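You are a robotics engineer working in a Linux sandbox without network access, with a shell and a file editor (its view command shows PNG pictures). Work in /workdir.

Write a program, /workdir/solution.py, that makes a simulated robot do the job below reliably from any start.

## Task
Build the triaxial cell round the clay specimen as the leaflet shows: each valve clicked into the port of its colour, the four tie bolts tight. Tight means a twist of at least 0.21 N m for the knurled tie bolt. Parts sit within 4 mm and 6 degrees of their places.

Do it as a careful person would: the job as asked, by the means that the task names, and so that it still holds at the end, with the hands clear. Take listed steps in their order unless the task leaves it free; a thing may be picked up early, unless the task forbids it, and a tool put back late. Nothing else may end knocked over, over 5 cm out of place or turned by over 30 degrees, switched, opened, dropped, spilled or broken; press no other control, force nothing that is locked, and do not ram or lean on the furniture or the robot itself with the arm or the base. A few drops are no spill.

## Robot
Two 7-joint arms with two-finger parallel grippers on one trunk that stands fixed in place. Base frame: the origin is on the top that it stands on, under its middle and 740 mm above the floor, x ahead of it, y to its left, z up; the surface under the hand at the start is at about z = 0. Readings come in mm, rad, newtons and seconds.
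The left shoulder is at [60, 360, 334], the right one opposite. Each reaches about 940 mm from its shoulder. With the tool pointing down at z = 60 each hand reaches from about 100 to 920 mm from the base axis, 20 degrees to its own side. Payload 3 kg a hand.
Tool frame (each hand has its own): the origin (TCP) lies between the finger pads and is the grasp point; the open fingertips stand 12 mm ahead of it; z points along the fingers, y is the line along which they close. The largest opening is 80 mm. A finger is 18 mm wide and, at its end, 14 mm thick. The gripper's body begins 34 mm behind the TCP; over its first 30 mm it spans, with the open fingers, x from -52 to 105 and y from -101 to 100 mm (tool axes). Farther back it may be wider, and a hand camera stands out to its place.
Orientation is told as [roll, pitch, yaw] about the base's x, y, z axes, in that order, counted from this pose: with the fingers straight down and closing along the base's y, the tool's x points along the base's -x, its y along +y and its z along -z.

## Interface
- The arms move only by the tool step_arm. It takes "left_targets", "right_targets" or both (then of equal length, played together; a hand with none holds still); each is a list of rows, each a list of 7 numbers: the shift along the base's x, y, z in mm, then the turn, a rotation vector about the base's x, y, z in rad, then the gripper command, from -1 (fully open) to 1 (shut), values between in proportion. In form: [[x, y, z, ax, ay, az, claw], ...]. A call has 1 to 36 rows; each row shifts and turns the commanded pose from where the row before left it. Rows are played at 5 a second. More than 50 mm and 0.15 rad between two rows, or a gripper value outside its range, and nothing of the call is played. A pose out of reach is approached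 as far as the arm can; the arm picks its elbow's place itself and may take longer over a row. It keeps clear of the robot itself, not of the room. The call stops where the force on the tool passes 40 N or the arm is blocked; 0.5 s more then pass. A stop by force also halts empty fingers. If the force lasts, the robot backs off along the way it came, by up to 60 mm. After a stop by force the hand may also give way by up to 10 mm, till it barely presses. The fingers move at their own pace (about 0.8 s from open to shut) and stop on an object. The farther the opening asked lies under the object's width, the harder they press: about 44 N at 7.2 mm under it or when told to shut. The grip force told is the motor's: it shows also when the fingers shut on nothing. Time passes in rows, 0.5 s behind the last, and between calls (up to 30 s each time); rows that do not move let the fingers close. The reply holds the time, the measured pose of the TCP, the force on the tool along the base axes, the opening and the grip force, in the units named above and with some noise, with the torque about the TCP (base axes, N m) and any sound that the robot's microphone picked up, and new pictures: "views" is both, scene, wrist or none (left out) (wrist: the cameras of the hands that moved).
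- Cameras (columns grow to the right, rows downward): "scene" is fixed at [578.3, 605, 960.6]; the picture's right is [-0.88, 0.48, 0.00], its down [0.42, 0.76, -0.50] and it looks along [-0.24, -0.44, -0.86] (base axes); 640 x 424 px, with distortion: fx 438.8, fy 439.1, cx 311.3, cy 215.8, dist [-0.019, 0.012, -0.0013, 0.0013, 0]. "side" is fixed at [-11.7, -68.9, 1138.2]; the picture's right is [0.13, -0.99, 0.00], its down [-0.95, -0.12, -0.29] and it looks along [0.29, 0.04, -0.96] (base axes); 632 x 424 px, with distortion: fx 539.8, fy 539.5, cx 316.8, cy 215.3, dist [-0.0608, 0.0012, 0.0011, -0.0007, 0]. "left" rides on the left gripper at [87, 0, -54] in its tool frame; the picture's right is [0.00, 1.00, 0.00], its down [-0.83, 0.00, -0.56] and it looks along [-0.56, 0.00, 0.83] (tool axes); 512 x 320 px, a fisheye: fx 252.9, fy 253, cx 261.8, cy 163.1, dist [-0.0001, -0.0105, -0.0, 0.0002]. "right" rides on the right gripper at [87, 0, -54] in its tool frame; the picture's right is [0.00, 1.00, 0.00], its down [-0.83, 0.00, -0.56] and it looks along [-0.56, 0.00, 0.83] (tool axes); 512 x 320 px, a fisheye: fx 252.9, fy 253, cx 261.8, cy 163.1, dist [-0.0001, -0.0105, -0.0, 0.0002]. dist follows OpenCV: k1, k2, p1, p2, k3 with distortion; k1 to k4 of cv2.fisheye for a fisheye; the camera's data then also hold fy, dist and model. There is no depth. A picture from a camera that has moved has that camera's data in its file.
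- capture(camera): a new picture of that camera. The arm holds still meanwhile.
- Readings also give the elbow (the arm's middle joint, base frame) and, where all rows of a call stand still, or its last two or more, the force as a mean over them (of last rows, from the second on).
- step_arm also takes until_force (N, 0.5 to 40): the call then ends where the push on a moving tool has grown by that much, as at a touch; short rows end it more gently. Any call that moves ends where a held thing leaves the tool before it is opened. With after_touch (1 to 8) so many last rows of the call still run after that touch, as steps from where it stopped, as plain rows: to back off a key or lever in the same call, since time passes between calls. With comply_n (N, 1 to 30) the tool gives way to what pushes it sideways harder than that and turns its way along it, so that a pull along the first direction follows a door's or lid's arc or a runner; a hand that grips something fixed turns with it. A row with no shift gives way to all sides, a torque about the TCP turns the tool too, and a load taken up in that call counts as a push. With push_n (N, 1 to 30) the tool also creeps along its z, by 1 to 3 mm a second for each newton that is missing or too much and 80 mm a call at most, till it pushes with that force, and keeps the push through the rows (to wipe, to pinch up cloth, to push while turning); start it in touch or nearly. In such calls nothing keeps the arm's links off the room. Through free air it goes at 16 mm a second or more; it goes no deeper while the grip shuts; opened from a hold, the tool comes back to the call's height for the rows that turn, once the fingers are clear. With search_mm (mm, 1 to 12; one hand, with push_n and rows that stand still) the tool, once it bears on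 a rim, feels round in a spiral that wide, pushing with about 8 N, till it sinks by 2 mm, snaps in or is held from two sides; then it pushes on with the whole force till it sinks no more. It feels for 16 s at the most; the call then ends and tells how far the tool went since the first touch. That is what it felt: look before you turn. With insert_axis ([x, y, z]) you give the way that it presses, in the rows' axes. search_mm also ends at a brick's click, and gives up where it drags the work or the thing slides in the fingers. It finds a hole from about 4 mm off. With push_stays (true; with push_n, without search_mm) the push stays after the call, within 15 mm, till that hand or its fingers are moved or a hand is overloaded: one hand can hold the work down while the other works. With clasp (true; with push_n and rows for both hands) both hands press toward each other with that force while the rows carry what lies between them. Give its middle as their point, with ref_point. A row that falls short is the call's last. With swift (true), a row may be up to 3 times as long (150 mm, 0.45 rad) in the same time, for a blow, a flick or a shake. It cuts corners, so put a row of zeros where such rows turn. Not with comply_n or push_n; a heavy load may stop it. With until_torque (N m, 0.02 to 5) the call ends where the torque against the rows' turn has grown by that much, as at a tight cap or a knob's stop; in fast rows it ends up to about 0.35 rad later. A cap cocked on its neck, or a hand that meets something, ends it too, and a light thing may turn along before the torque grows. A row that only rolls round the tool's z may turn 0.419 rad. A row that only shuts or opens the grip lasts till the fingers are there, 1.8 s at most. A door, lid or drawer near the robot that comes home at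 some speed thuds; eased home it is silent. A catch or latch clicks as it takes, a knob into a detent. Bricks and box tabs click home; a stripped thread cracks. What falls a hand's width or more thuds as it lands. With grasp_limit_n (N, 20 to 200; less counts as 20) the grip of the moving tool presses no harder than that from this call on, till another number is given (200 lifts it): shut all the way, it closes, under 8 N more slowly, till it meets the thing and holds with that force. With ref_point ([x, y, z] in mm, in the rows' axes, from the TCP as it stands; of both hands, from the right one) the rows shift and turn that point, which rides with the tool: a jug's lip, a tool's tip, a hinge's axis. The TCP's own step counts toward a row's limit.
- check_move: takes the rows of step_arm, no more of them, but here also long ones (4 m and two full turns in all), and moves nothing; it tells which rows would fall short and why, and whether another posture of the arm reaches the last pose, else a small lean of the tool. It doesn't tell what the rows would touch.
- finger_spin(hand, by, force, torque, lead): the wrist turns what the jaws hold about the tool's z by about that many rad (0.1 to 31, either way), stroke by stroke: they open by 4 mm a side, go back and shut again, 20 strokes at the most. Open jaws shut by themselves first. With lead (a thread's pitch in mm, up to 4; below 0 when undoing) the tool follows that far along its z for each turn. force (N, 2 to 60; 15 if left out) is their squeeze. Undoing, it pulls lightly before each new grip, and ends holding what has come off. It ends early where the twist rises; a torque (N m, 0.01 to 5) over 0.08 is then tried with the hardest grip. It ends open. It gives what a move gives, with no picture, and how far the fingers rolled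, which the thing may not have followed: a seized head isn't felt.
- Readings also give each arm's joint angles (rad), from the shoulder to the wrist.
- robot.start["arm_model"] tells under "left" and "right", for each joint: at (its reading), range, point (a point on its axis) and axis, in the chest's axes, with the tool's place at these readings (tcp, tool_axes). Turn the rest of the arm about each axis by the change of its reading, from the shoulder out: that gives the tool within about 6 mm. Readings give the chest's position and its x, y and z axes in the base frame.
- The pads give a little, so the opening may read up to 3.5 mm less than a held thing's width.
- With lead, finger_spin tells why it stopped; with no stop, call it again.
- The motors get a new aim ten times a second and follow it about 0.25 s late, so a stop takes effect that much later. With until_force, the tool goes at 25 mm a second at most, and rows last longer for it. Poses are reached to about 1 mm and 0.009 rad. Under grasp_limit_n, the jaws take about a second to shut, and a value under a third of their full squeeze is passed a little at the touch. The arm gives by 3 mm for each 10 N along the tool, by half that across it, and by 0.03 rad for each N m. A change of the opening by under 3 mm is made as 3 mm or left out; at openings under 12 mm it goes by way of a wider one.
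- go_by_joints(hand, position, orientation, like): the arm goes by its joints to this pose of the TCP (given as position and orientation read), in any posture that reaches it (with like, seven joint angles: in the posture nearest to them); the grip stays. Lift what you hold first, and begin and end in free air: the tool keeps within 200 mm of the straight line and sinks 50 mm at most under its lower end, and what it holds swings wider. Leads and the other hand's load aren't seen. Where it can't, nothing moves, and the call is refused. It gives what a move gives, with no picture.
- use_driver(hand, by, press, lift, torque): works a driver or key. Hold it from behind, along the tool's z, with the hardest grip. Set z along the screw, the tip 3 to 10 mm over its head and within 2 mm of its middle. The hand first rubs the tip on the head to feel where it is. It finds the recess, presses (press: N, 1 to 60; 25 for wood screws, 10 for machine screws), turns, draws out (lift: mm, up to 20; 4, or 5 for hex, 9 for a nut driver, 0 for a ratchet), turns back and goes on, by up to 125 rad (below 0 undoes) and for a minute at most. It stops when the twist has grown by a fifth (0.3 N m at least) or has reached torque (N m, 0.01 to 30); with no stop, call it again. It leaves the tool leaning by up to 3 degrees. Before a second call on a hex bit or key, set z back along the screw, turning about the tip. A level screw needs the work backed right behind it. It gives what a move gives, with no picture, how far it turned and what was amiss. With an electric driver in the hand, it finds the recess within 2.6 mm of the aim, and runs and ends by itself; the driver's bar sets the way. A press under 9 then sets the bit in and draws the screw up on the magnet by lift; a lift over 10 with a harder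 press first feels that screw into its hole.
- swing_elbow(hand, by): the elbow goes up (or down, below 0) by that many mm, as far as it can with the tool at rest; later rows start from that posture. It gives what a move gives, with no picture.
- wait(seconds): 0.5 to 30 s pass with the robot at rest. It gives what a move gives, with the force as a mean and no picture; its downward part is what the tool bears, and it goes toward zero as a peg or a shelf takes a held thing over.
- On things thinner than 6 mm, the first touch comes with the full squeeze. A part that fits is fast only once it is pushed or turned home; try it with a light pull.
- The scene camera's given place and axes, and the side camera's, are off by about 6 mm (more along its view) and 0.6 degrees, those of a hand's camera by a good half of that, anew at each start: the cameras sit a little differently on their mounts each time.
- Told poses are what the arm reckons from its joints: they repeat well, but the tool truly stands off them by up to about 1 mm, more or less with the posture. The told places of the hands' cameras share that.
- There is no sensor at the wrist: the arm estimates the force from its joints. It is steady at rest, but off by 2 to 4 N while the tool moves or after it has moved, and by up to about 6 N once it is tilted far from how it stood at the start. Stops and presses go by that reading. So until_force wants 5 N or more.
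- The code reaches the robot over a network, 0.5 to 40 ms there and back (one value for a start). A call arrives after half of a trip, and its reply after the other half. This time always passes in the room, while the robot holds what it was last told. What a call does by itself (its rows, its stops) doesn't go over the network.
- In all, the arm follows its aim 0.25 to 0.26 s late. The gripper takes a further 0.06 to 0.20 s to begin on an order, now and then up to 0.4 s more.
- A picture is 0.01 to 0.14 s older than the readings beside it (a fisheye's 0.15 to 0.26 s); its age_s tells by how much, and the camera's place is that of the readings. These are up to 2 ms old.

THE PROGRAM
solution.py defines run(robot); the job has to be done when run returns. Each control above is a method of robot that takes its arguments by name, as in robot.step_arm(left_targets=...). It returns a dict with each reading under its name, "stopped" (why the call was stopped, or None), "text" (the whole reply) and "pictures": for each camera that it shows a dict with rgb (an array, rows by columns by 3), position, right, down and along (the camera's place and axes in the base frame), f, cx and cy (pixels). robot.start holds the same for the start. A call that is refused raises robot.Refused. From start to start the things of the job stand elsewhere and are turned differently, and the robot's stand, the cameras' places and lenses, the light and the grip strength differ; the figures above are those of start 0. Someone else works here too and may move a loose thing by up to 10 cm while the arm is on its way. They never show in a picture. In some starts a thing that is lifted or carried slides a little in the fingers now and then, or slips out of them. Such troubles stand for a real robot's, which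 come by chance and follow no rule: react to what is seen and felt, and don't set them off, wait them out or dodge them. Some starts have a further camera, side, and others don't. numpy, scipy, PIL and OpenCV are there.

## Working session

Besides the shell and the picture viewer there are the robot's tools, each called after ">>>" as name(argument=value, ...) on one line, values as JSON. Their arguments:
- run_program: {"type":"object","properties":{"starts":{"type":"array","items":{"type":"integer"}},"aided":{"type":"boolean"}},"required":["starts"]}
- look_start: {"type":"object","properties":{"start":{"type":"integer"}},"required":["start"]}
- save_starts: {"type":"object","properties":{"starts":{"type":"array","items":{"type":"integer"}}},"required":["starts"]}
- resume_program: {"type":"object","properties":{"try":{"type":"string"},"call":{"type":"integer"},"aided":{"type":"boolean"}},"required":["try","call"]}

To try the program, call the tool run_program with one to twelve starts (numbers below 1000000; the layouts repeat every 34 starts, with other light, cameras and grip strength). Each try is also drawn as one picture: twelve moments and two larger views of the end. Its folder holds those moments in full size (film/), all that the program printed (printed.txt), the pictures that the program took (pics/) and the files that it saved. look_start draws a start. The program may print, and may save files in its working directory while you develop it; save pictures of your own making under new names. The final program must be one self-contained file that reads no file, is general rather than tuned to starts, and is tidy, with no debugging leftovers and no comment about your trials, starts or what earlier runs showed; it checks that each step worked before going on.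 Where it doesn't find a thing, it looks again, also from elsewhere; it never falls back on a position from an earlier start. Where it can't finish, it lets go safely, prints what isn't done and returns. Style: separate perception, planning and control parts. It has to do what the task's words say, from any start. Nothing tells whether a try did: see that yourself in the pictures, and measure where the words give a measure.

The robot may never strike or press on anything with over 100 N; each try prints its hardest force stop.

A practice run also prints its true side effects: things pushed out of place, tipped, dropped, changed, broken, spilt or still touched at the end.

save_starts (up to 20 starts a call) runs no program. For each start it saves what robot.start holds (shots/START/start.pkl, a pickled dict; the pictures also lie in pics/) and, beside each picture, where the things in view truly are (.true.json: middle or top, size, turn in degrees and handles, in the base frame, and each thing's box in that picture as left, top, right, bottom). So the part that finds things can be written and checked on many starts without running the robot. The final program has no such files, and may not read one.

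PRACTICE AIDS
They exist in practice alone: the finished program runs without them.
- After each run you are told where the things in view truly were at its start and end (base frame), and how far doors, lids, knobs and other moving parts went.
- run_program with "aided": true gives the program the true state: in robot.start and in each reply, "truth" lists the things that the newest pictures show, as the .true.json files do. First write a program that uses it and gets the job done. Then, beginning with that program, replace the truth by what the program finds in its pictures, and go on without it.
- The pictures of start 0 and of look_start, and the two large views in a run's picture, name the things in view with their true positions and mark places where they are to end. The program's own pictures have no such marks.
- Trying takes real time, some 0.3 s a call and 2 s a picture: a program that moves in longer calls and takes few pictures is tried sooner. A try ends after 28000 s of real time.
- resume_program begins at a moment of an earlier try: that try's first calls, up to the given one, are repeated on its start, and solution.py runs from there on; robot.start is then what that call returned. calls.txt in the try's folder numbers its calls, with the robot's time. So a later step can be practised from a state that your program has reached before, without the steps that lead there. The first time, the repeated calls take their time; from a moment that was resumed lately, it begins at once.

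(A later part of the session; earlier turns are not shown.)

```bash
cd /workdir; cat src/h_ctrl.py; cat src/d4_stock.py
```

```text
# ============================================================================
# Control
# ============================================================================

class Trouble(Exception):
    """A step did not go as planned; it can be tried again."""


class Arm:
    """One arm with its gripper and camera."""

    OPEN = 80.0

    def __init__(self, rig, hand):
        self.rig, self.robot, self.hand = rig, rig.robot, hand
        self.chain = Chain(rig.robot.start, hand)
        self.eye = Eye()
        if hand in rig.robot.start["pictures"]:
            self.eye.note(self.pose, rig.robot.start["pictures"][hand])
        self.asked_opening = self.OPEN
        self.load = self.held = self.grip = None
        self.way_out = None
        self.shunned = []

    def reading(self, name):
        return np.array(self.rig.reply[f"{self.hand}_{name}"], float)

    @property
    def q(self):
        return self.reading("joint angles")

    @property
    def pose(self):
        return Pose(self.reading("position"), Rotation.from_euler("xyz", self.reading("orientation")).as_matrix() @ TOOL_DOWN)

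    @property
    def opening(self):
        return float(self.reading("width"))

    @property
    def force(self):
        return self.reading("wrist_force")

    @property
    def holds(self):
        return self.load is not None and self.asked_opening == 0 and self.opening > 0.45 * self.grip.width

    def carried(self, opening=None, load=True):
        """Spheres round all that rides with the tool."""
        parts = [self.chain.hand, finger_spheres(self.opening if opening is None else opening)]
        if load and self.load:
            parts.append(load_spheres(self.load, self.held))
        return np.vstack(parts)

    def spheres(self, q=None, load=True):
        """Spheres round the whole arm, as it stands or in posture q."""
        carried = self.carried(load=load)
        centres = self.chain.spheres(self.q if q is None else q, carried)
        return np.c_[centres, vec(self.chain.links[:, 3], carried[:, 3])]

    def call(self, control, **arguments):
        try:
            self.rig.reply = getattr(self.robot, control)(**arguments)
        except self.robot.Refused as refusal:
            raise Trouble(f"{control} was refused: {refusal}") from None
        self.rig.sounds += [line for line in self.rig.reply["text"].splitlines() if line.startswith("heard")]
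        return self.rig.reply

    def play(self, twists, **options):
        """Plays rows; returns why they were stopped, or None."""
        rows = [[*map(float, twist), 1 - 2 * self.asked_opening / self.OPEN] for twist in twists]
        for first in range(0, len(rows), 36):
            reply = self.call("step_arm", **{f"{self.hand}_targets": rows[first:first + 36]}, **options)
            if reply["stopped"]:
                return reply["stopped"]
        return None

    def shift(self, twist, speed, **options):
        count = int(np.ceil(max(norm(twist[:3]) / (speed / 5), norm(twist[3:]) / 0.1, 1)))
        return self.play([twist / count] * count, **options)

    def glide(self, pose, speed=100.0, within=5.0):
        """A straight move that is meant to meet nothing.  After a push, the first try falls short."""
        for _ in range(2):
            stopped = self.shift(self.pose.twist_to(pose), speed)
            if stopped:
                raise Trouble(f"the {self.hand} hand was stopped: {stopped}")
            if norm(self.pose.p - pose.p) < 5:
                return
        if norm(self.pose.p - pose.p) > within:
            raise Trouble(f"the {self.hand} hand does not get there")

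    def way_to(self, pose, along=0.0):
        """The shift that a point that far up the load, or else the TCP, has to make to get to a tool pose."""
        point = self.held(along * EZ) if self.load else np.zeros(3)
        return pose(point) - self.pose(point)

    def settle(self, pose, within=0.7, along=0.0):
        """Trims the tool's pose, which a single move reaches to about 1 mm."""
        for _ in range(3):
            way = self.way_to(pose, along)
            if norm(self.pose.twist_to(pose)[3:]) > 0.011:
                self.glide(pose, 40)
            elif norm(way) > within:
                self.glide(self.pose.shifted(way), 40)

    def feel(self, by, force=6.0, speed=10.0):
        """Moves until the tool is pushed back with that force; tells whether it was."""
        return self.shift(vec(by, 0, 0, 0), speed, until_force=force) is not None

    def set_opening(self, opening, force=None):
        self.asked_opening = float(np.clip(opening, 0, self.OPEN))
        self.play([np.zeros(6)], **({} if force is None else {"grasp_limit_n": force}))

    def starts_thread(self, angle):
        """Presses a screw down and gives it a first turn; tells by a light pull whether it is fast now."""
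        start, up = self.pose, self.pose.R @ self.held.axis
        self.shift(vec(-2 * up, 0, 0, 0), 10)
        count = int(np.ceil(angle / 0.14))
        self.play([vec(0, 0, 0, -up * angle / count)] * count)
        self.shift(vec(5 * up, 0, 0, 0), 10)
        return self.pose.p[2] < start.p[2] + 1.3

    def roll(self, angle, step=0.4, **options):
        """Turns about the tool's own axis, clockwise as seen from the wrist."""
        count = int(np.ceil(abs(angle) / step))
        return self.play([vec(0, 0, 0, self.pose.axis * angle / count)] * count, **options)

    def rolled_since(self, pose):
        """How far the upright tool has turned clockwise from that pose."""
        return (pose.yaw - self.pose.yaw + 0.3) % (2 * np.pi) - 0.3

    def wind(self, angle, step):
        """Turns what the jaws hold, unless it resists; returns how far it went and whether it did resist."""
        start = self.pose
        stopped = self.roll(angle, step, until_torque=0.3)
        if stopped and "torque" not in stopped:
            raise Trouble(f"the {self.hand} hand was stopped in a turn: {stopped}")
        return self.rolled_since(start), stopped is not None

    def rest(self, seconds=0.5):
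        self.call("wait", seconds=seconds)

    def go_to_posture(self, q, halvings=5):
        """A straight joint move.  One that is refused is made in halves, a short one by rows."""
        pose = self.chain.pose(q)
        try:
            reply = self.call("go_by_joints", hand=self.hand, position=pose.p.tolist(),
                              orientation=Rotation.from_matrix(pose.R @ TOOL_DOWN).as_euler("xyz").tolist(),
                              like=self.chain.to_ask_for(q).tolist())
        except Trouble:
            if np.abs(q - self.q).max() < 0.12:
                return self.glide(pose)
            if not halvings:
                raise
            self.go_to_posture((self.q + q) / 2, halvings - 1)
            return self.go_to_posture(q, halvings - 1)
        if reply["stopped"]:
            raise Trouble(f"the {self.hand} arm was stopped on its way: {reply['stopped']}")

    def distance_from(self, q):
        """How far any part of the arm is from where it would be in posture q."""
        here, there = self.chain.spheres(np.array([self.q, q]), self.chain.hand)
        return norm(here - there).max()


class Rig:
    """Both arms, and what is known of the things around them."""

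    def __init__(self, robot):
        self.robot, self.reply = robot, robot.start
        self.arms = {hand: Arm(self, hand) for hand in ("left", "right")}
        self.things = {}
        self.sounds = []
        self.rng = np.random.default_rng(0)

    def other(self, arm):
        return self.arms["right" if arm.hand == "left" else "left"]

    def room(self, arm, without=(), other_q=None):
        other = self.other(arm)
        spheres = other.spheres(other_q, other.load not in without)
        return Room(arm.chain, other.chain, spheres, solids_of(self.things, without), arm.shunned)

    def look(self, arm):
        """A picture from an arm's camera, taken at rest."""
        arm.rest()
        picture = self.robot.capture(camera=arm.hand)["pictures"][arm.hand]
        arm.eye.note(arm.pose, picture)
        links = arm.spheres()[np.flatnonzero(arm.chain.link_of < 4)]
        view = View(picture, arm.eye, arm.opening, np.vstack([links, self.other(arm).spheres(load=False)]))
        return view.behind(MAST + [s for a in self.arms.values() for s in robot_solids(a.chain)])

    def travel(self, arm, goal, roughly=3.0):
        """Takes an arm to a posture through free air."""
        for tries in range(1, 5):
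            if arm.distance_from(goal) < roughly * tries:
                return
            path = Router(self.room(arm), arm.q, goal, arm.carried(), arm.load is not None, self.rng).route()
            if path is None:
                raise Trouble(f"no way for the {arm.hand} arm")
            for leg in [leg for a, b in zip([arm.q] + path, path) for leg in legs(arm.chain, a, b)]:
                arm.go_to_posture(leg)
                if arm.distance_from(leg) > 30:
                    break
            else:
                return
        raise Trouble(f"the {arm.hand} arm does not take the planned posture")


# Larger things come first, so that what they cover is not taken for a smaller one.
STOCK = ["leaflet", "base", "plate", "tray", "bolt rack", "valve stand", "ring", "stone 1", "stone 2", "specimen",
         *BOLTS, *VALVES, "chamber", "anvil", "cap"]
FLAT_THINGS = ["base", "plate", "tray", "valve stand", "bolt rack"]
TABLE_MIDDLE, TABLE_REACH = vec(330, 0, 0), (390, 700)


def nearest_rest(name, pose):
    """The way of resting that is most like that pose."""
    return min(look_of(name).rests[::-1], key=lambda rest: abs(rest.pose.axis[2] - pose.axis[2]))


def resting_as(name, pose):
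    """The way of resting that is most like that pose, at its height."""
    rest = nearest_rest(name, pose)
    return rest._replace(pose=Pose(vec(rest.pose.p[:2], pose.p[2]), rest.pose.R))


def hiding_places(name, things, centre, reach):
    """Trials for a part that may have fallen over, and may lie on top of a flat thing or lean on it."""
    look = look_of(name)
    trials = [(rest, centre, reach) for rest in (*look.rests, *look.leanings)]
    loose = [rest for rest in look.rests if rest.pose.axis[2] < 0.8 or rest.pose.p[2] == 0]
    for flat in FLAT_THINGS:
        if flat in things and flat != name and norm((things[flat].p - centre)[:2]) < np.max(reach) + 120:
            top = SHAPES[flat][0].at(things[flat])
            extent = np.abs(top.pose.R) @ top.half
            trials += [(rest._replace(pose=rest.pose.shifted((top.pose.p + extent) * EZ)), top.pose.p, extent[:2])
                       for rest in loose]
    return trials


def is_marked(views, name, pose):
    """Whether close pictures show a part's hallmark, if it has one, at that pose."""
    hallmark = look_of(name).hallmark
    return not hallmark or clue_values(views, hallmark, pose.p[None], pose.R[None])[0] > 0.6


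def has_room(name, pose, things):
    """Whether a part can lie so without running through one of the other things."""
    if kind_of(name) not in TURNED or abs(pose.axis[2]) > 0.8:
        return True
    core = pose(np.linspace(0, TURNED[kind_of(name)][-1][2], 20)[:, None] * EZ)
    others = [solid.at(place) for other, place in things.items() if other not in (name, "leaflet") for solid in opaque(other)]
    return all(solid.distance(core).min() > -3 for solid in others)


def find(views, name, things, trials, ruled_out=()):
    """Searches the pictures for a part by trials (rest, centre, reach); returns its pose or None."""
    look = look_of(name)
    taken = [*ruled_out, *(pose.p for other, pose in things.items() if other != name and look_of(other) is look)]
    best, most = None, look.least
    for rest, middle, extent in trials:
        leans = any(rest is leaning for leaning in look.leanings)
        for score, pose in search(views, rest, middle, extent, count=4):
            if score + 1 > 2 * most and all(norm(pose.p - p) > 15 for p in taken):
                fit = measure(views, name, pose, ASKEW if leans else ON_TABLE, reach=6 if leans else 4)
                merit = (score + fit.quality * min(fit.seen / 40, 1)) / 2 - rest.handicap
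                if merit > most and has_room(name, fit.pose, things):
                    best, most = fit.pose, merit
    return best and measure_around(views, name, best).pose


def confirmed(views, name, guesses):
    """The pose near one of the guesses that close pictures from several sides bear out best, or None."""
    best, most = None, look_of(name).least - 0.05
    for guess, (spread, handicap) in itertools.product(guesses, ((ON_TABLE, 0.0), (ASKEW, 0.05))):
        fit = measure(views, name, guess, spread, reach=6)
        if fit.quality - handicap > most and is_marked(views, name, fit.pose):
            best, most = fit.pose, fit.quality - handicap
    return right_way_up(views, name, best) if best and name in STUBBY and abs(best.axis[2]) > 0.8 else best


def rod_in_rack(views, name, things):
    """A bolt's or the piston's pose if the pictures show it standing in a free hole of the rack, else None."""
    holes = things["bolt rack"](RACK_HOLES)
    others = [pose.p for other, pose in things.items() if other != name and kind_of(other) in RODS]
    fits = [measure(views, name, look_of(name).rests[0].pose.shifted(hole), IN_RACK, reach=9)
            for hole in holes if all(norm(hole - p) > 20 for p in others)]
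    best = max(fits, key=lambda fit: fit.quality * min(fit.seen / 30, 1), default=None)
    return best.pose if best and best.quality > 0.58 and best.seen > 15 else None


def right_way_up(views, name, pose):
    """Tells by the hole in one face of a short part whether it stands upright or on its head; returns that pose."""
    (radius, on_top), size = STUBBY[name], TURNED[name][0][2]
    top = pose(size / 2 * EZ) + size / 2 * EZ
    shows = clue_values(views, edge_clue([(radius, 0)], spacing=3), top[None], np.eye(3)[None])[0] > 0.4
    return Pose(top - size * EZ) if shows == on_top else Pose(top, turn(EY * np.pi))


def as_fallen(name, pose, last):
    """A lying part whose ends look alike: its top has fallen away from where it stood, or points the way it did."""
    if name not in REVERSIBLE or abs(pose.axis[2]) > 0.8:
        return pose
    topward = last.axis if abs(last.axis[2]) < 0.8 else (middle_of(name, pose) - last.p) * [1, 1, 0]
    return pose if dot(pose.axis, topward) > 0 else end_for_end(name, pose)


def settled(name, pose):
    """The rest on the table that a part comes to when it is let go at that pose."""
    rest = nearest_rest(name, pose).pose
    middle = SHAPES[kind_of(name)][0].pose.p
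    yaw = bearing(pose.axis) if abs(rest.axis[2]) < 0.8 else pose.yaw - rest.yaw
    turned = Pose.flat([0, 0, 0], yaw) * rest
    return turned.shifted((pose(middle) - turned(middle)) * [1, 1, 0])


def take_stock(views):
    """The poses of all things that the pictures of the table show."""
    things = {}
    for name in STOCK:
        pose = find(views, name, things, [(look_of(name).rests[0], TABLE_MIDDLE, TABLE_REACH)])
        if pose:
            things[name] = pose
            views = [view.behind(solids_of({name: pose})) for view in views]
    bolts = [things[name].p for name in BOLTS if name in things]
    if "bolt rack" in things and bolts:
        holes = things["bolt rack"](RACK_HOLES)
        things["piston"] = LOOKS["piston"].rests[0].pose.shifted(holes[cdist(holes, bolts).min(1).argmax()])
    return things
```

```bash
cd /workdir; cat src/g_moves.py
```

```text
# ============================================================================
# Planning: where a hand may go to look, to grasp and to put down
# ============================================================================

YAWS = np.radians(np.arange(-180, 180, 15))
FINE_YAWS = np.radians(np.arange(-180, 180, 10))
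SURVEY_POINTS = [(470, 60), (130, 110), (250, 260), (480, 290), (480, 540), (230, 550)]
# Postures in which an arm points away from the table, with its broad shoulder turned either way.
PARKING = np.array([[-0.5, -0.48, -0.5, 2.24, -0.23, 1.33, 0.1], [-1.9, -0.16, 0.0, 2.05, 0.0, 1.25, 0.0]])
# How far a hand can tilt either way with its fingertips on the table.
LOW_TILTS = (-0.45, 0.8)


def standing(cost, pose):
    return Option(cost, [pose, pose], None)


def parking_posture(chain, now, point):
    """The posture that leaves the other hand most room above a point; of two that leave enough, the nearer."""
    links = chain.spheres(PARKING, np.zeros((0, 4)))[:, chain.link_of == 0]
    room = np.minimum(norm((links - point)[..., :2]).min(-1), 175)
    return PARKING[np.argmax(room - norm(PARKING - now))]


def viewing_options(eye, point, distance, yaw, insist, slants=(0.0, 0.15, 0.3), screens=()):
    """Tool poses that aim the hand's camera at a point and past the screens, best of all at the first slant."""
    options = []
    for turned, slant, farther in itertools.product(YAWS[::2], slants, (0, 50, 120)):
        R = Pose.tool(point, yaw + turned, 0.6 - slant).R
        tool = Pose(point - R @ eye.mount([0, 0, distance + farther]), R)
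        options.append(standing(3 * abs(slant - slants[0]) + insist * abs(turned) + farther / 200, tool))
    sights = np.array([option.way[0](eye.mount.p) for option in options]) - point
    hidden = sum((solid.first_hit(point, sights, 8.0) < 1 for solid in screens), np.zeros(len(options))) > 0
    return [option._replace(cost=option.cost + 8 * blind, note=OPEN_HAND) for option, blind in zip(options, hidden)]


def hovering_options(point, height, yaw):
    """Upright tool poses straight above a point, near that height and yaw."""
    return [standing(4 * abs(turned) + higher / 30, Pose.tool(vec(point[:2], height + higher), yaw + turned))
            for turned in (0, 0.3, -0.3, 0.6, -0.6) for higher in (0, 30, 60, 100, 150)]


# height and offset place the TCP on the part; width is what the jaws then read.
# A grip serves to "fit" the part, to "pass" it to the other hand, or only to "shift" it on the table.
Grip = namedtuple("Grip", "height offset opening force width release lean use", defaults=[0.0, "fit"])
GRIPS = {
    "valve": Grip(45, 0, 32, 200, 19, 28, 0.0),
    "ring": Grip(13, 43, 22, 30, 6.8, 16, 0.15),
    "stone": Grip(13, 0, 52, 30, 36.5, 46, 0.0),
    "specimen": Grip(62, 0, 52, 20, 37.8, 48, 0.75),
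    "cap": Grip(16, 0, 52, 30, 37.2, 48, 0.3),
    "chamber": Grip(134, 43, 22, 200, 7, 16, 0.3),
    "plate": Grip(35, 0, 48, 200, 32, 44, 0.3),
    "bolt": Grip(184, 0, 42, 200, 27.5, 38, 0.3),
    "piston": Grip(106, 0, 28, 200, 12, 22, 0.3),
    "anvil": Grip(16, 0, 40, 30, 25.6, 36, 0.45),
}
# A long part that lies or stands on its head is held low, so that the other hand can take its top.
LOW_GRIPS = {
    "valve": Grip(19, 0, 28, 200, 15, 28, use="pass"),
    "specimen": Grip(32, 0, 52, 20, 37.8, 48, use="pass"),
    "bolt": Grip(125, 0, 22, 200, 7.5, 20, use="pass"),
    "piston": Grip(58, 0, 26, 200, 11.5, 24, use="pass"),
}
OPEN_HAND = Grip(0, 0, 80, 0, None, 80)
# How far from its low grip a lying rod may also be taken.
ROD_SHIFTS = {"bolt": (0, 25, -25, -50, -75), "piston": (0, 18, -18, -33)}
# The shifts, tilts and leans with which a long part that lies in a tight corner may be taken.
AWKWARD_GRASPS = {
    "bolt": ((0, 30, -30, -60, -85), (0, 0.35, -0.35, 0.7), (0, 0.1, -0.1, 0.22, -0.22)),
    "piston": ((0, 25, -25, 42, -42), (0, 0.35, -0.35, 0.7), (0, 0.07, -0.07, 0.12, -0.12)),
    "specimen": ((6, 30, -18), (0, 0.35, -0.35, -0.6, 0.7, 0.95), (0, 0.18, -0.18, 0.35, -0.35)),
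}
HOVER = 60.0
FINGERTIP = 12.0


def from_above(cost, tool, lift=HOVER, note=None):
    return Option(cost, [tool, tool.shifted(lift * EZ)], note)


def tip_depth(tool, opening=0.0):
    """How far below the TCP the fingertips' lowest corner is."""
    return np.abs(tool.R[2]) @ vec(9, opening / 2 + 14, FINGERTIP)


def off_the_table(tool, level=0.0, opening=0.0):
    """The pose drawn back along the fingers until their tips clear the table, or another level."""
    return tool.shifted(max(level + tip_depth(tool, opening) + 1.5 - tool.p[2], 0) * tool.axis / tool.axis[2])


def level_of(name, pose):
    """The height of a part's lowest point."""
    solids = solids_of({name: pose})
    return min(s.pose.p[2] - np.abs(s.pose.R[2]) @ s.half - s.rounding * norm(s.pose.R[2, :2]) for s in solids)


def grasps(name, pose):
    """The ways to grasp a part, whether it stands, lies or stands on its head."""
    kind, upness = kind_of(name), pose.axis[2]
    if upness > 0.8:
        in_cell = kind == "bolt" and pose.p[2] > DECK / 2
        return upright_grasps(pose, GRIPS[kind], 190 if in_cell else HOVER + 15)
    if kind in STUBBY:
        return tipping_grasps(kind, pose)
    if kind not in LOW_GRIPS:
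        return []
    if upness < -0.8:
        return upright_grasps(pose, LOW_GRIPS[kind]._replace(height=LOW_GRIPS[kind].height - 4))
    return lying_grasps(kind, pose, bearing(pose.axis), LOW_GRIPS[kind])


def lying_grasps(kind, pose, yaw, low_grip, shifts=None, tilts=(0, 0.15, -0.15, 0.3, -0.3), leans=(0,)):
    """Grasps across a lying part, with the hand tilted along it and leaning round it."""
    slope = 0.15 * np.trunc(pose.axis[2] / dot(pose.axis, heading(yaw)) / 0.2)
    level, options = level_of(kind, pose), []
    for shift, askew, tilt, lean in itertools.product(shifts or ROD_SHIFTS.get(kind, (0,)), (0, 0.2, -0.2), tilts, leans):
        grip = low_grip._replace(height=low_grip.height + shift)
        R = turn(lean * pose.axis) @ Pose.tool(pose.p, yaw + askew, tilt - slope).R
        point = pose(grip.height * EZ)
        tool = off_the_table(Pose(point + 5 * turn(lean * pose.axis) @ EZ, R), level, grip.opening)
        if not lean or dot(point - tool.p, tool.axis) < FINGERTIP - 1.5:
            options.append(from_above(abs(shift) / 20 + 5 * abs(askew) + 10 * abs(tilt) + 8 * abs(lean), tool, note=grip))
    return options


def righting_tilt(held):
    """The tilt in which a hand on the table holds its load most nearly upright."""
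    return np.clip(np.arctan2(held.axis[0], -held.axis[2]), *LOW_TILTS)


def tipping_grasps(kind, pose):
    """Grasps of a short part, best of all those from which it can be turned farthest towards upright."""
    grip = GRIPS[kind]._replace(height=TURNED[kind][0][2] / 2, use="shift")
    level = level_of(kind, pose)
    yaws = YAWS if pose.axis[2] < -0.8 else bearing(pose.axis) + vec(0, np.pi)
    options = []
    for yaw, tilt in itertools.product(yaws, np.linspace(*LOW_TILTS, 8)):
        tool = off_the_table(backed_off(Pose.tool(middle_of(kind, pose), yaw, tilt), 4), level)
        gain = abs(righting_tilt(tool.inverse() * pose) - tilt)
        options.append(from_above(8 * (np.ptp(LOW_TILTS) - gain), tool, note=grip))
    return options


def upright_grasps(pose, grip, lift=HOVER + 15):
    tilts = np.arange(-5, 6) * 0.15
    lean = turn_onto(EZ, pose.axis * np.sign(pose.axis[2]))
    options = []
    for yaw, tilt, offset in itertools.product(YAWS, tilts[np.abs(tilts) < grip.lean + 0.01], sorted({grip.offset, -grip.offset})):
        R = lean @ Pose.tool(pose.p, yaw, tilt).R
        tool = off_the_table(Pose(pose(grip.height * EZ) + offset * R[:, 1], R))
        options.append(from_above(8 * abs(tilt), tool, lift, grip))
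    return options


def footprint(name, pose):
    """Points round a turned part as it is seen from above."""
    sections = TURNED[kind_of(name)]
    if abs(pose.axis[2]) > 0.8:
        return pose.p + circle(max(sections)[0], 0, 48)
    rim = [np.linspace([0, -r, z], [0, r, z], 21) for r, *ends in sections for z in ends]
    rim += [np.linspace([0, s * r, a], [0, s * r, b], 21) for r, a, b in sections for s in (1, -1)]
    return np.vstack(rim) @ [np.zeros(3), np.cross(EZ, pose.axis), pose.axis] + pose.p


def pinches(name, pose):
    """Any grasps of a part that will do for taking it out of a tight corner."""
    kind, options = kind_of(name), grasps(name, pose)
    if kind == "valve" and abs(pose.axis[2]) < 0.8:
        options += lying_pinches(name, pose)
    elif kind in LOW_GRIPS and abs(pose.axis[2]) < 0.8:
        grip = LOW_GRIPS[kind]._replace(opening=LOW_GRIPS[kind].width + 8, release=LOW_GRIPS[kind].width + 10, use="shift")
        for way in (1, -1):
            options += lying_grasps(kind, pose, bearing(way * pose.axis), grip, *AWKWARD_GRASPS[kind])
    elif kind in ("stone", "specimen", *STUBBY) and pose.axis[2] > 0.8:
        touched = pose((TURNED[kind][0][2] - (12 if kind == "specimen" else 3.5)) * EZ)
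        for yaw, tilt in itertools.product(YAWS, (-0.3, -0.45, -0.6, -0.75, 0.7, 0.85, 1.0)):
            tool = off_the_table(backed_off(Pose.tool(touched, yaw, tilt), 6))
            options.append(from_above(6 * abs(tilt), tool, HOVER, GRIPS[kind]._replace(use="shift")))
    return options


def lying_pinches(name, pose):
    """Grasps from side to side or from end to end, wherever the pads find faces that lie opposite each other."""
    rim, centre, level = footprint(name, pose), middle_of(name, pose), level_of(name, pose)
    options = []
    for askew in FINE_YAWS:
        yaw = bearing(pose.axis) + askew
        ahead, aside = heading(yaw), heading(yaw + np.pi / 2)
        x, y = (rim - centre) @ ahead, (rim - centre) @ aside
        for middle in np.arange(x.min() + 2, x.max(), 2.0):
            pad, swept = np.abs(x - middle) < 8, np.abs(x - middle) < 11
            low, high = y[swept].min(), y[swept].max()
            first, second = x[pad & (y < y[pad].min() + 0.6)], x[pad & (y > y[pad].max() - 0.6)]
            skew = max(first.min() - second.max(), second.min() - first.max(), 0) / np.ptp(y[pad])
            if (skew < 0.35 and np.ptp(y[pad]) > 40) or (abs(wrap(askew, np.pi)) < 0.55 and np.ptp(y[pad]) > 14):
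                point = centre + middle * ahead + (low + high) / 2 * aside
                opening = 6 * np.ceil((high - low + 5) / 6)
                grip = Grip(dot(point - pose.p, pose.axis), 0, opening, 30, None, opening + 3, use="shift")
                cost = 5 * abs(wrap(askew, np.pi / 2)) + abs(middle - 2.5 * np.cos(askew)) / 8
                options += [from_above(cost + 6 * abs(tilt), off_the_table(Pose.tool(point, yaw, tilt), level), HOVER, grip)
                            for tilt in (0, 0.3, -0.3, -0.47, 0.7, 0.85)]
    return options


def tightness(room, spots, radius):
    """How hard it would be to grasp a low part of that radius at each of some spots on the table."""
    tilts = (0.0, *LOW_TILTS)
    carried = np.vstack([room.chain.hand, finger_spheres(2 * radius + 12)])
    R = np.array([Pose.tool(EZ, yaw, tilt).R for yaw in YAWS[::2] for tilt in tilts])
    cost = np.minimum(crowding(ease(room.tool_gaps(spots[:, None] + 16 * EZ, R, carried), carried[:, 3])), 20)
    return np.sort(cost + 6 * np.abs(np.tile(tilts, len(R) // 3)))[:, :6].mean(1)


def finger_placings(name, pose, opening):
    """Tool poses in which a face of one finger stands beside a low part.

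    Each comes with its cost, the way that it faces and the point where it is to touch.
    """
    centre = middle_of(name, pose) * [1, 1, 0]
    rim = footprint(name, pose) - centre
    heights = (7, 13 if kind_of(name) == "valve" else 19) if name != "piston" else (4,)
    for facing, side, tilt in itertools.product(range(len(FINE_YAWS)), (1, -1), np.arange(-4, 7) * 0.14):
        way, along = heading(FINE_YAWS[facing] + vec(0, np.pi / 2))
        x, y = rim @ along, rim @ way
        for height in heights:
            tool = off_the_table(backed_off(Pose.tool(centre + height * EZ, bearing(side * along), tilt), 8))
            tool = tool.shifted(along * dot(centre - tool(vec(0, 0, 8)), along))
            for off, face in itertools.product(np.ptp(x) * vec(0, 0.25, -0.25), (opening / 2, -opening / 2 - 14)):
                touch = off * along + y[np.abs(x - off) < 13].min() * way
                cost = 10 * abs(off) / np.ptp(x) + 3 * abs(tilt) + height / 12
                yield cost, facing, touch, tool.shifted(touch + (face - 3) * way)


def shoves(room, name, pose, count=1200):
    """Ways to push a low part along the table with one finger of the open hand, to where there is more room."""
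    kind = kind_of(name)
    if not (kind in STUBBY or kind in LOW_GRIPS and abs(pose.axis[2]) < 0.8) or level_of(name, pose) > 5:
        return []
    grip, distances = OPEN_HAND, vec(30, 50, 75)
    carried = np.vstack([room.chain.hand, finger_spheres(grip.opening)])
    shifts = (heading(FINE_YAWS)[:, None] * distances[:, None]).reshape(-1, 3)
    middle, length = middle_of(name, pose), TURNED[kind][-1][2]
    ends, solids = middle * [1, 1, 0] + shifts, room.solids + room.own
    gaps = room.gaps(ends + 12 * EZ, 14, solids)
    if length > 60:
        gaps = np.minimum(gaps, room.gaps(pose(grid(0, 0, (0, length))) + shifts[:, None], 0, solids).min(1))
    free = np.minimum.accumulate(gaps.reshape(-1, 3), 1).ravel() > 0
    outcome = np.where(free, tightness(room, ends, 12) + norm(shifts) / 60, np.inf)
    asides = np.cross(EZ, unit(shifts))
    breadths = np.ptp(footprint(name, pose) @ asides.T, axis=0)
    placings = list(finger_placings(name, pose, grip.opening))
    p, R = map(np.array, zip(*((tool.p, tool.R) for *_, tool in placings)))
    crowded = crowding(ease(room.tool_gaps(p, R, carried), carried[:, 3]))
    options = []
    for k in np.argsort(crowded + [cost for cost, *_ in placings])[:min(count, np.isfinite(crowded).sum())]:
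        cost, facing, touch, start = placings[k]
        skews = angle_between(shifts, heading(FINE_YAWS[facing]))
        tried = np.flatnonzero((skews < 0.4) & (np.abs(asides @ touch) < 0.33 * breadths))
        costs = cost + outcome[tried] + 3 * skews[tried]
        costs[ease(room.tool_gaps(start.p + shifts[tried], start.R, carried), carried[:, 3]) < 3] = np.inf
        if np.isfinite(costs).any():
            end = start.shifted(shifts[tried[costs.argmin()]])
            options.append(Option(costs.min(), [end.shifted(HOVER * EZ), end, start, start.shifted(HOVER * EZ)], grip))
    return options


def pokes(room, name, pose, rod, held):
    """Ways to push a short part along the table with the end of a held rod, which leans across the way of the push."""
    middle, ways = middle_of(name, pose) * [1, 1, 0], heading(FINE_YAWS)
    behind, spheres = TURNED[name][0][0] + TURNED[rod][0][0] + 5, load_spheres(rod, held)
    ways = ways[room.gaps(middle + 12 * EZ + ways * vec(20, 45)[:, None, None], 14, room.solids + room.own).min(0) > 3]
    options = []
    for way, outcome in zip(ways, tightness(room, middle + 45 * ways, 12)):
        for side, tilt in itertools.product((1, -1), (-0.5, -0.3, 0.3, 0.5)):
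            R = Pose.tool(middle, bearing(way) + side * np.pi / 2, tilt).R
            start = Pose(middle + 15 * EZ - behind * way - R @ held(6 * EZ), R)
            end = start.shifted(50 * way)
            if room.tool_gaps(np.linspace(start.p, end.p, 5), R, spheres).min() > 4:
                options.append(Option(outcome, [end.shifted(HOVER * EZ), end, start, start.shifted(HOVER * EZ)], GRIPS[rod]))
    return options


def raisings(name, pose):
    """Ways to pinch the wall of a lying tube at a mouth, best its upper one, and to stand it up on its far edge."""
    (radius, _, length), middle = TURNED[name][0], middle_of(name, pose)
    grip = GRIPS[name]._replace(height=length - 4, use="shift")
    options = []
    for end, side, tilt, swivel in itertools.product((1, -1), (1, -1), (1.2, 1.1), (0, 0.4, -0.4, 0.8, -0.8)):
        outward = heading(bearing(end * pose.axis))
        hinge, swing = np.cross(outward, EZ), []
        lying = Pose.tool((grip.height - length / 2) * outward + side * grip.offset * hinge, bearing(outward), tilt)
        for angle in np.linspace(np.pi / 2, 0, 7):
            rise = (length / 2 + 1.5) * np.sin(angle) + radius * (np.cos(angle) - 1)
            swing.append(Pose(middle + rise * EZ, turn(swivel * angle * EZ) @ turn(angle * hinge)) * lying)
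        way = [swing[0].shifted(HOVER * EZ), *swing, backed_off(swing[-1])]
        options.append(Option(5 * (1.2 - tilt) + 6 * abs(swivel) + 20 * (end < 0), way, grip))
    return options


def open_spots(room, near, count=10):
    """Points on the table with room round them for a part and a hand, the most open and nearest first."""
    spots = grid(np.arange(120, 501, 20), np.arange(-440, 441, 20), 0)
    gaps = room.tool_gaps(spots, np.eye(3), np.array([[0, 0, 10, 10], [0, 0, 70, 45], [0, 0, 150, 80.0]]))
    cost = np.maximum(vec(50, 25, 40) - gaps, 0).sum(-1) / 8 + norm((spots - near)[:, :2]) / 120
    for _ in range(count):
        spot = spots[cost.argmin()]
        cost[norm(spots - spot) < 70] = np.inf
        yield spot


def laying_options(room, spot, name, held):
    """Ways to put a held part down on a spot of the table: upright, if it can stand and the hand can turn it so."""
    stands = kind_of(name) not in LOW_GRIPS or kind_of(name) == "specimen" and held.axis[2] < -0.7
    load, options = load_spheres(name, held), []
    for yaw in YAWS:
        tool = Pose.tool(spot, yaw, righting_tilt(held) if stands else 0.6 * (held.axis[2] < -0.9))
        lift = max(0.5 - level_of(name, tool * held), tip_depth(tool) + 1.5)
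        tool = tool.shifted(vec((spot - solids_of({name: tool * held})[0].pose.p)[:2], lift))
        clear = room.tool_gaps(tool.p, tool.R, load).min()
        if clear > 8:
            options.append(from_above(max(35 - clear, 0) / 5, tool))
    return options


def closed_on(tool, pose, grip):
    """Where a part lies in the tool frame once the jaws have shut on it and squared it."""
    held = tool.inverse() * pose
    point = held(grip.height * EZ)
    squared = turn_onto(held.axis, EY * np.sign(held.axis[1]) if abs(held.axis[1]) > 0.7 else unit(held.axis * [1, 0, 1]))
    point[1] = np.sign(point[1]) * grip.offset
    return Pose(point - squared @ held.axis * grip.height, squared @ held.R)


def aligned(tool, held, point, axis=EZ, square_to=None):
    """The pose near that tool pose which sets a held part on a point and along an axis.

    With square_to, its sides also come parallel to that yaw.
    """
    R = turn_onto(tool.R @ held.axis, axis) @ tool.R
    if square_to is not None:
        R = turn(EZ * wrap(square_to - bearing(R @ held.R[:, 0]), np.pi / 2)) @ R
    return Pose(point - R @ held.p, R)


def screwed(tool, angle):
    """The poses that an upright tool goes through as it turns clockwise by an angle, the last one first."""
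    return [tool.nudged(vec(0, 0, 0, 0, 0, -share * angle)) for share in ((1, 2 / 3, 1 / 3, 0) if angle else (0,))]


def setting_options(held, point, lift, square_to=None, twist=0.0):
    """Ways to set a held part on a point from above, and to turn it there by twist."""
    tools = [aligned(Pose.tool(point, yaw), held, point, EZ, square_to) for yaw in (YAWS if square_to is None else YAWS[::6])]
    return [Option(0, screwed(tool, twist) + [tool.shifted(lift * EZ)], None) for tool in tools]


def backed_off(tool, by=HOVER):
    return tool.shifted(-by * tool.axis)


def offering_options(held, height, side):
    """Ways for a hand on that side to hold a part out, top first, to the other hand."""
    options = []
    best_slope = np.clip(0.8 - 0.5 * np.arctan2(held.axis[2], -held.axis[0]), 0, 0.9)
    for x, y, z, yaw, slope in itertools.product((330, 250, 410), (0, -80, 80), (300, 380, 460), (0, 0.5, -0.5), (0, -0.3)):
        tool = Pose.tool([x, y, z], yaw - side * np.pi / 2, -best_slope - slope)
        axis = tool.R @ -EX
        tool = aligned(tool, held, tool.p - height * axis, axis)
        cost = abs(x - 330) / 150 + abs(y) / 150 + (z - 300) / 60 + abs(yaw) + abs(slope)
        options.append(Option(cost, [tool, backed_off(tool)], None))
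    return options


def taking_options(giver, part, grip):
    """Grasps, from its top, of a part that another tool holds low."""
    closing = unit(giver.R[:, 1] - part.axis * dot(giver.R[:, 1], part.axis))
    options = []
    for y, tilt in itertools.product((closing, -closing), (0, 0.2, -0.2, 0.4, -0.4)):
        tool = Pose(part(grip.height * EZ), turn(tilt * y) @ np.array([np.cross(y, -part.axis), y, -part.axis]).T)
        options.append(Option(3 - 3 * dot(tool.R[:, 0], giver.axis) + 15 * abs(tilt), [tool, backed_off(tool)], grip))
    return options


def axes_at(tool, held):
    """Directions across the jaws, along their closing and up the load, as rows."""
    up = tool.R @ held.axis
    return np.array([np.cross(tool.R[:, 1], up), tool.R[:, 1], up])


def swung(pose, pivot, point, by):
    """The pose turned about a pivot, so that a point which rides with it is shifted by that much."""
    R = turn_onto(point - pivot, point + by - pivot)
    return Pose(pivot + R @ (pose.p - pivot), R @ pose.R)


def likeliest_spot(misses, spread, catch=1.0):
    """Where to try next for a hole that lies within spread (x, y) of nought and was missed at those spots."""
    spots = grid(*np.outer(spread, np.linspace(-4, 4, 33)), 0)[:, :2]
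    belief = np.exp(-norm(spots / spread) ** 1.5)
    for miss in misses:
        belief *= 0.03 + ramp(norm(spots - miss), 0.6 * catch, 1.4 * catch)
    return spots[(ramp(cdist(spots, spots), 1.4 * catch, 0.6 * catch) @ belief).argmax()]


Stroke = namedtuple("Stroke", "angle opening")


def winding_options(head, angles):
    """Ways to come down on a bolt's head and to turn it by strokes."""
    options = []
    for yaw, angle in itertools.product(YAWS[::2], angles):
        way = screwed(Pose.tool(head, yaw), angle) + [Pose.tool(head + 45 * EZ, yaw)]
        options.append(Option(1.5 * (max(angles) - angle), way, Stroke(angle, GRIPS["bolt"].release)))
    return options
```

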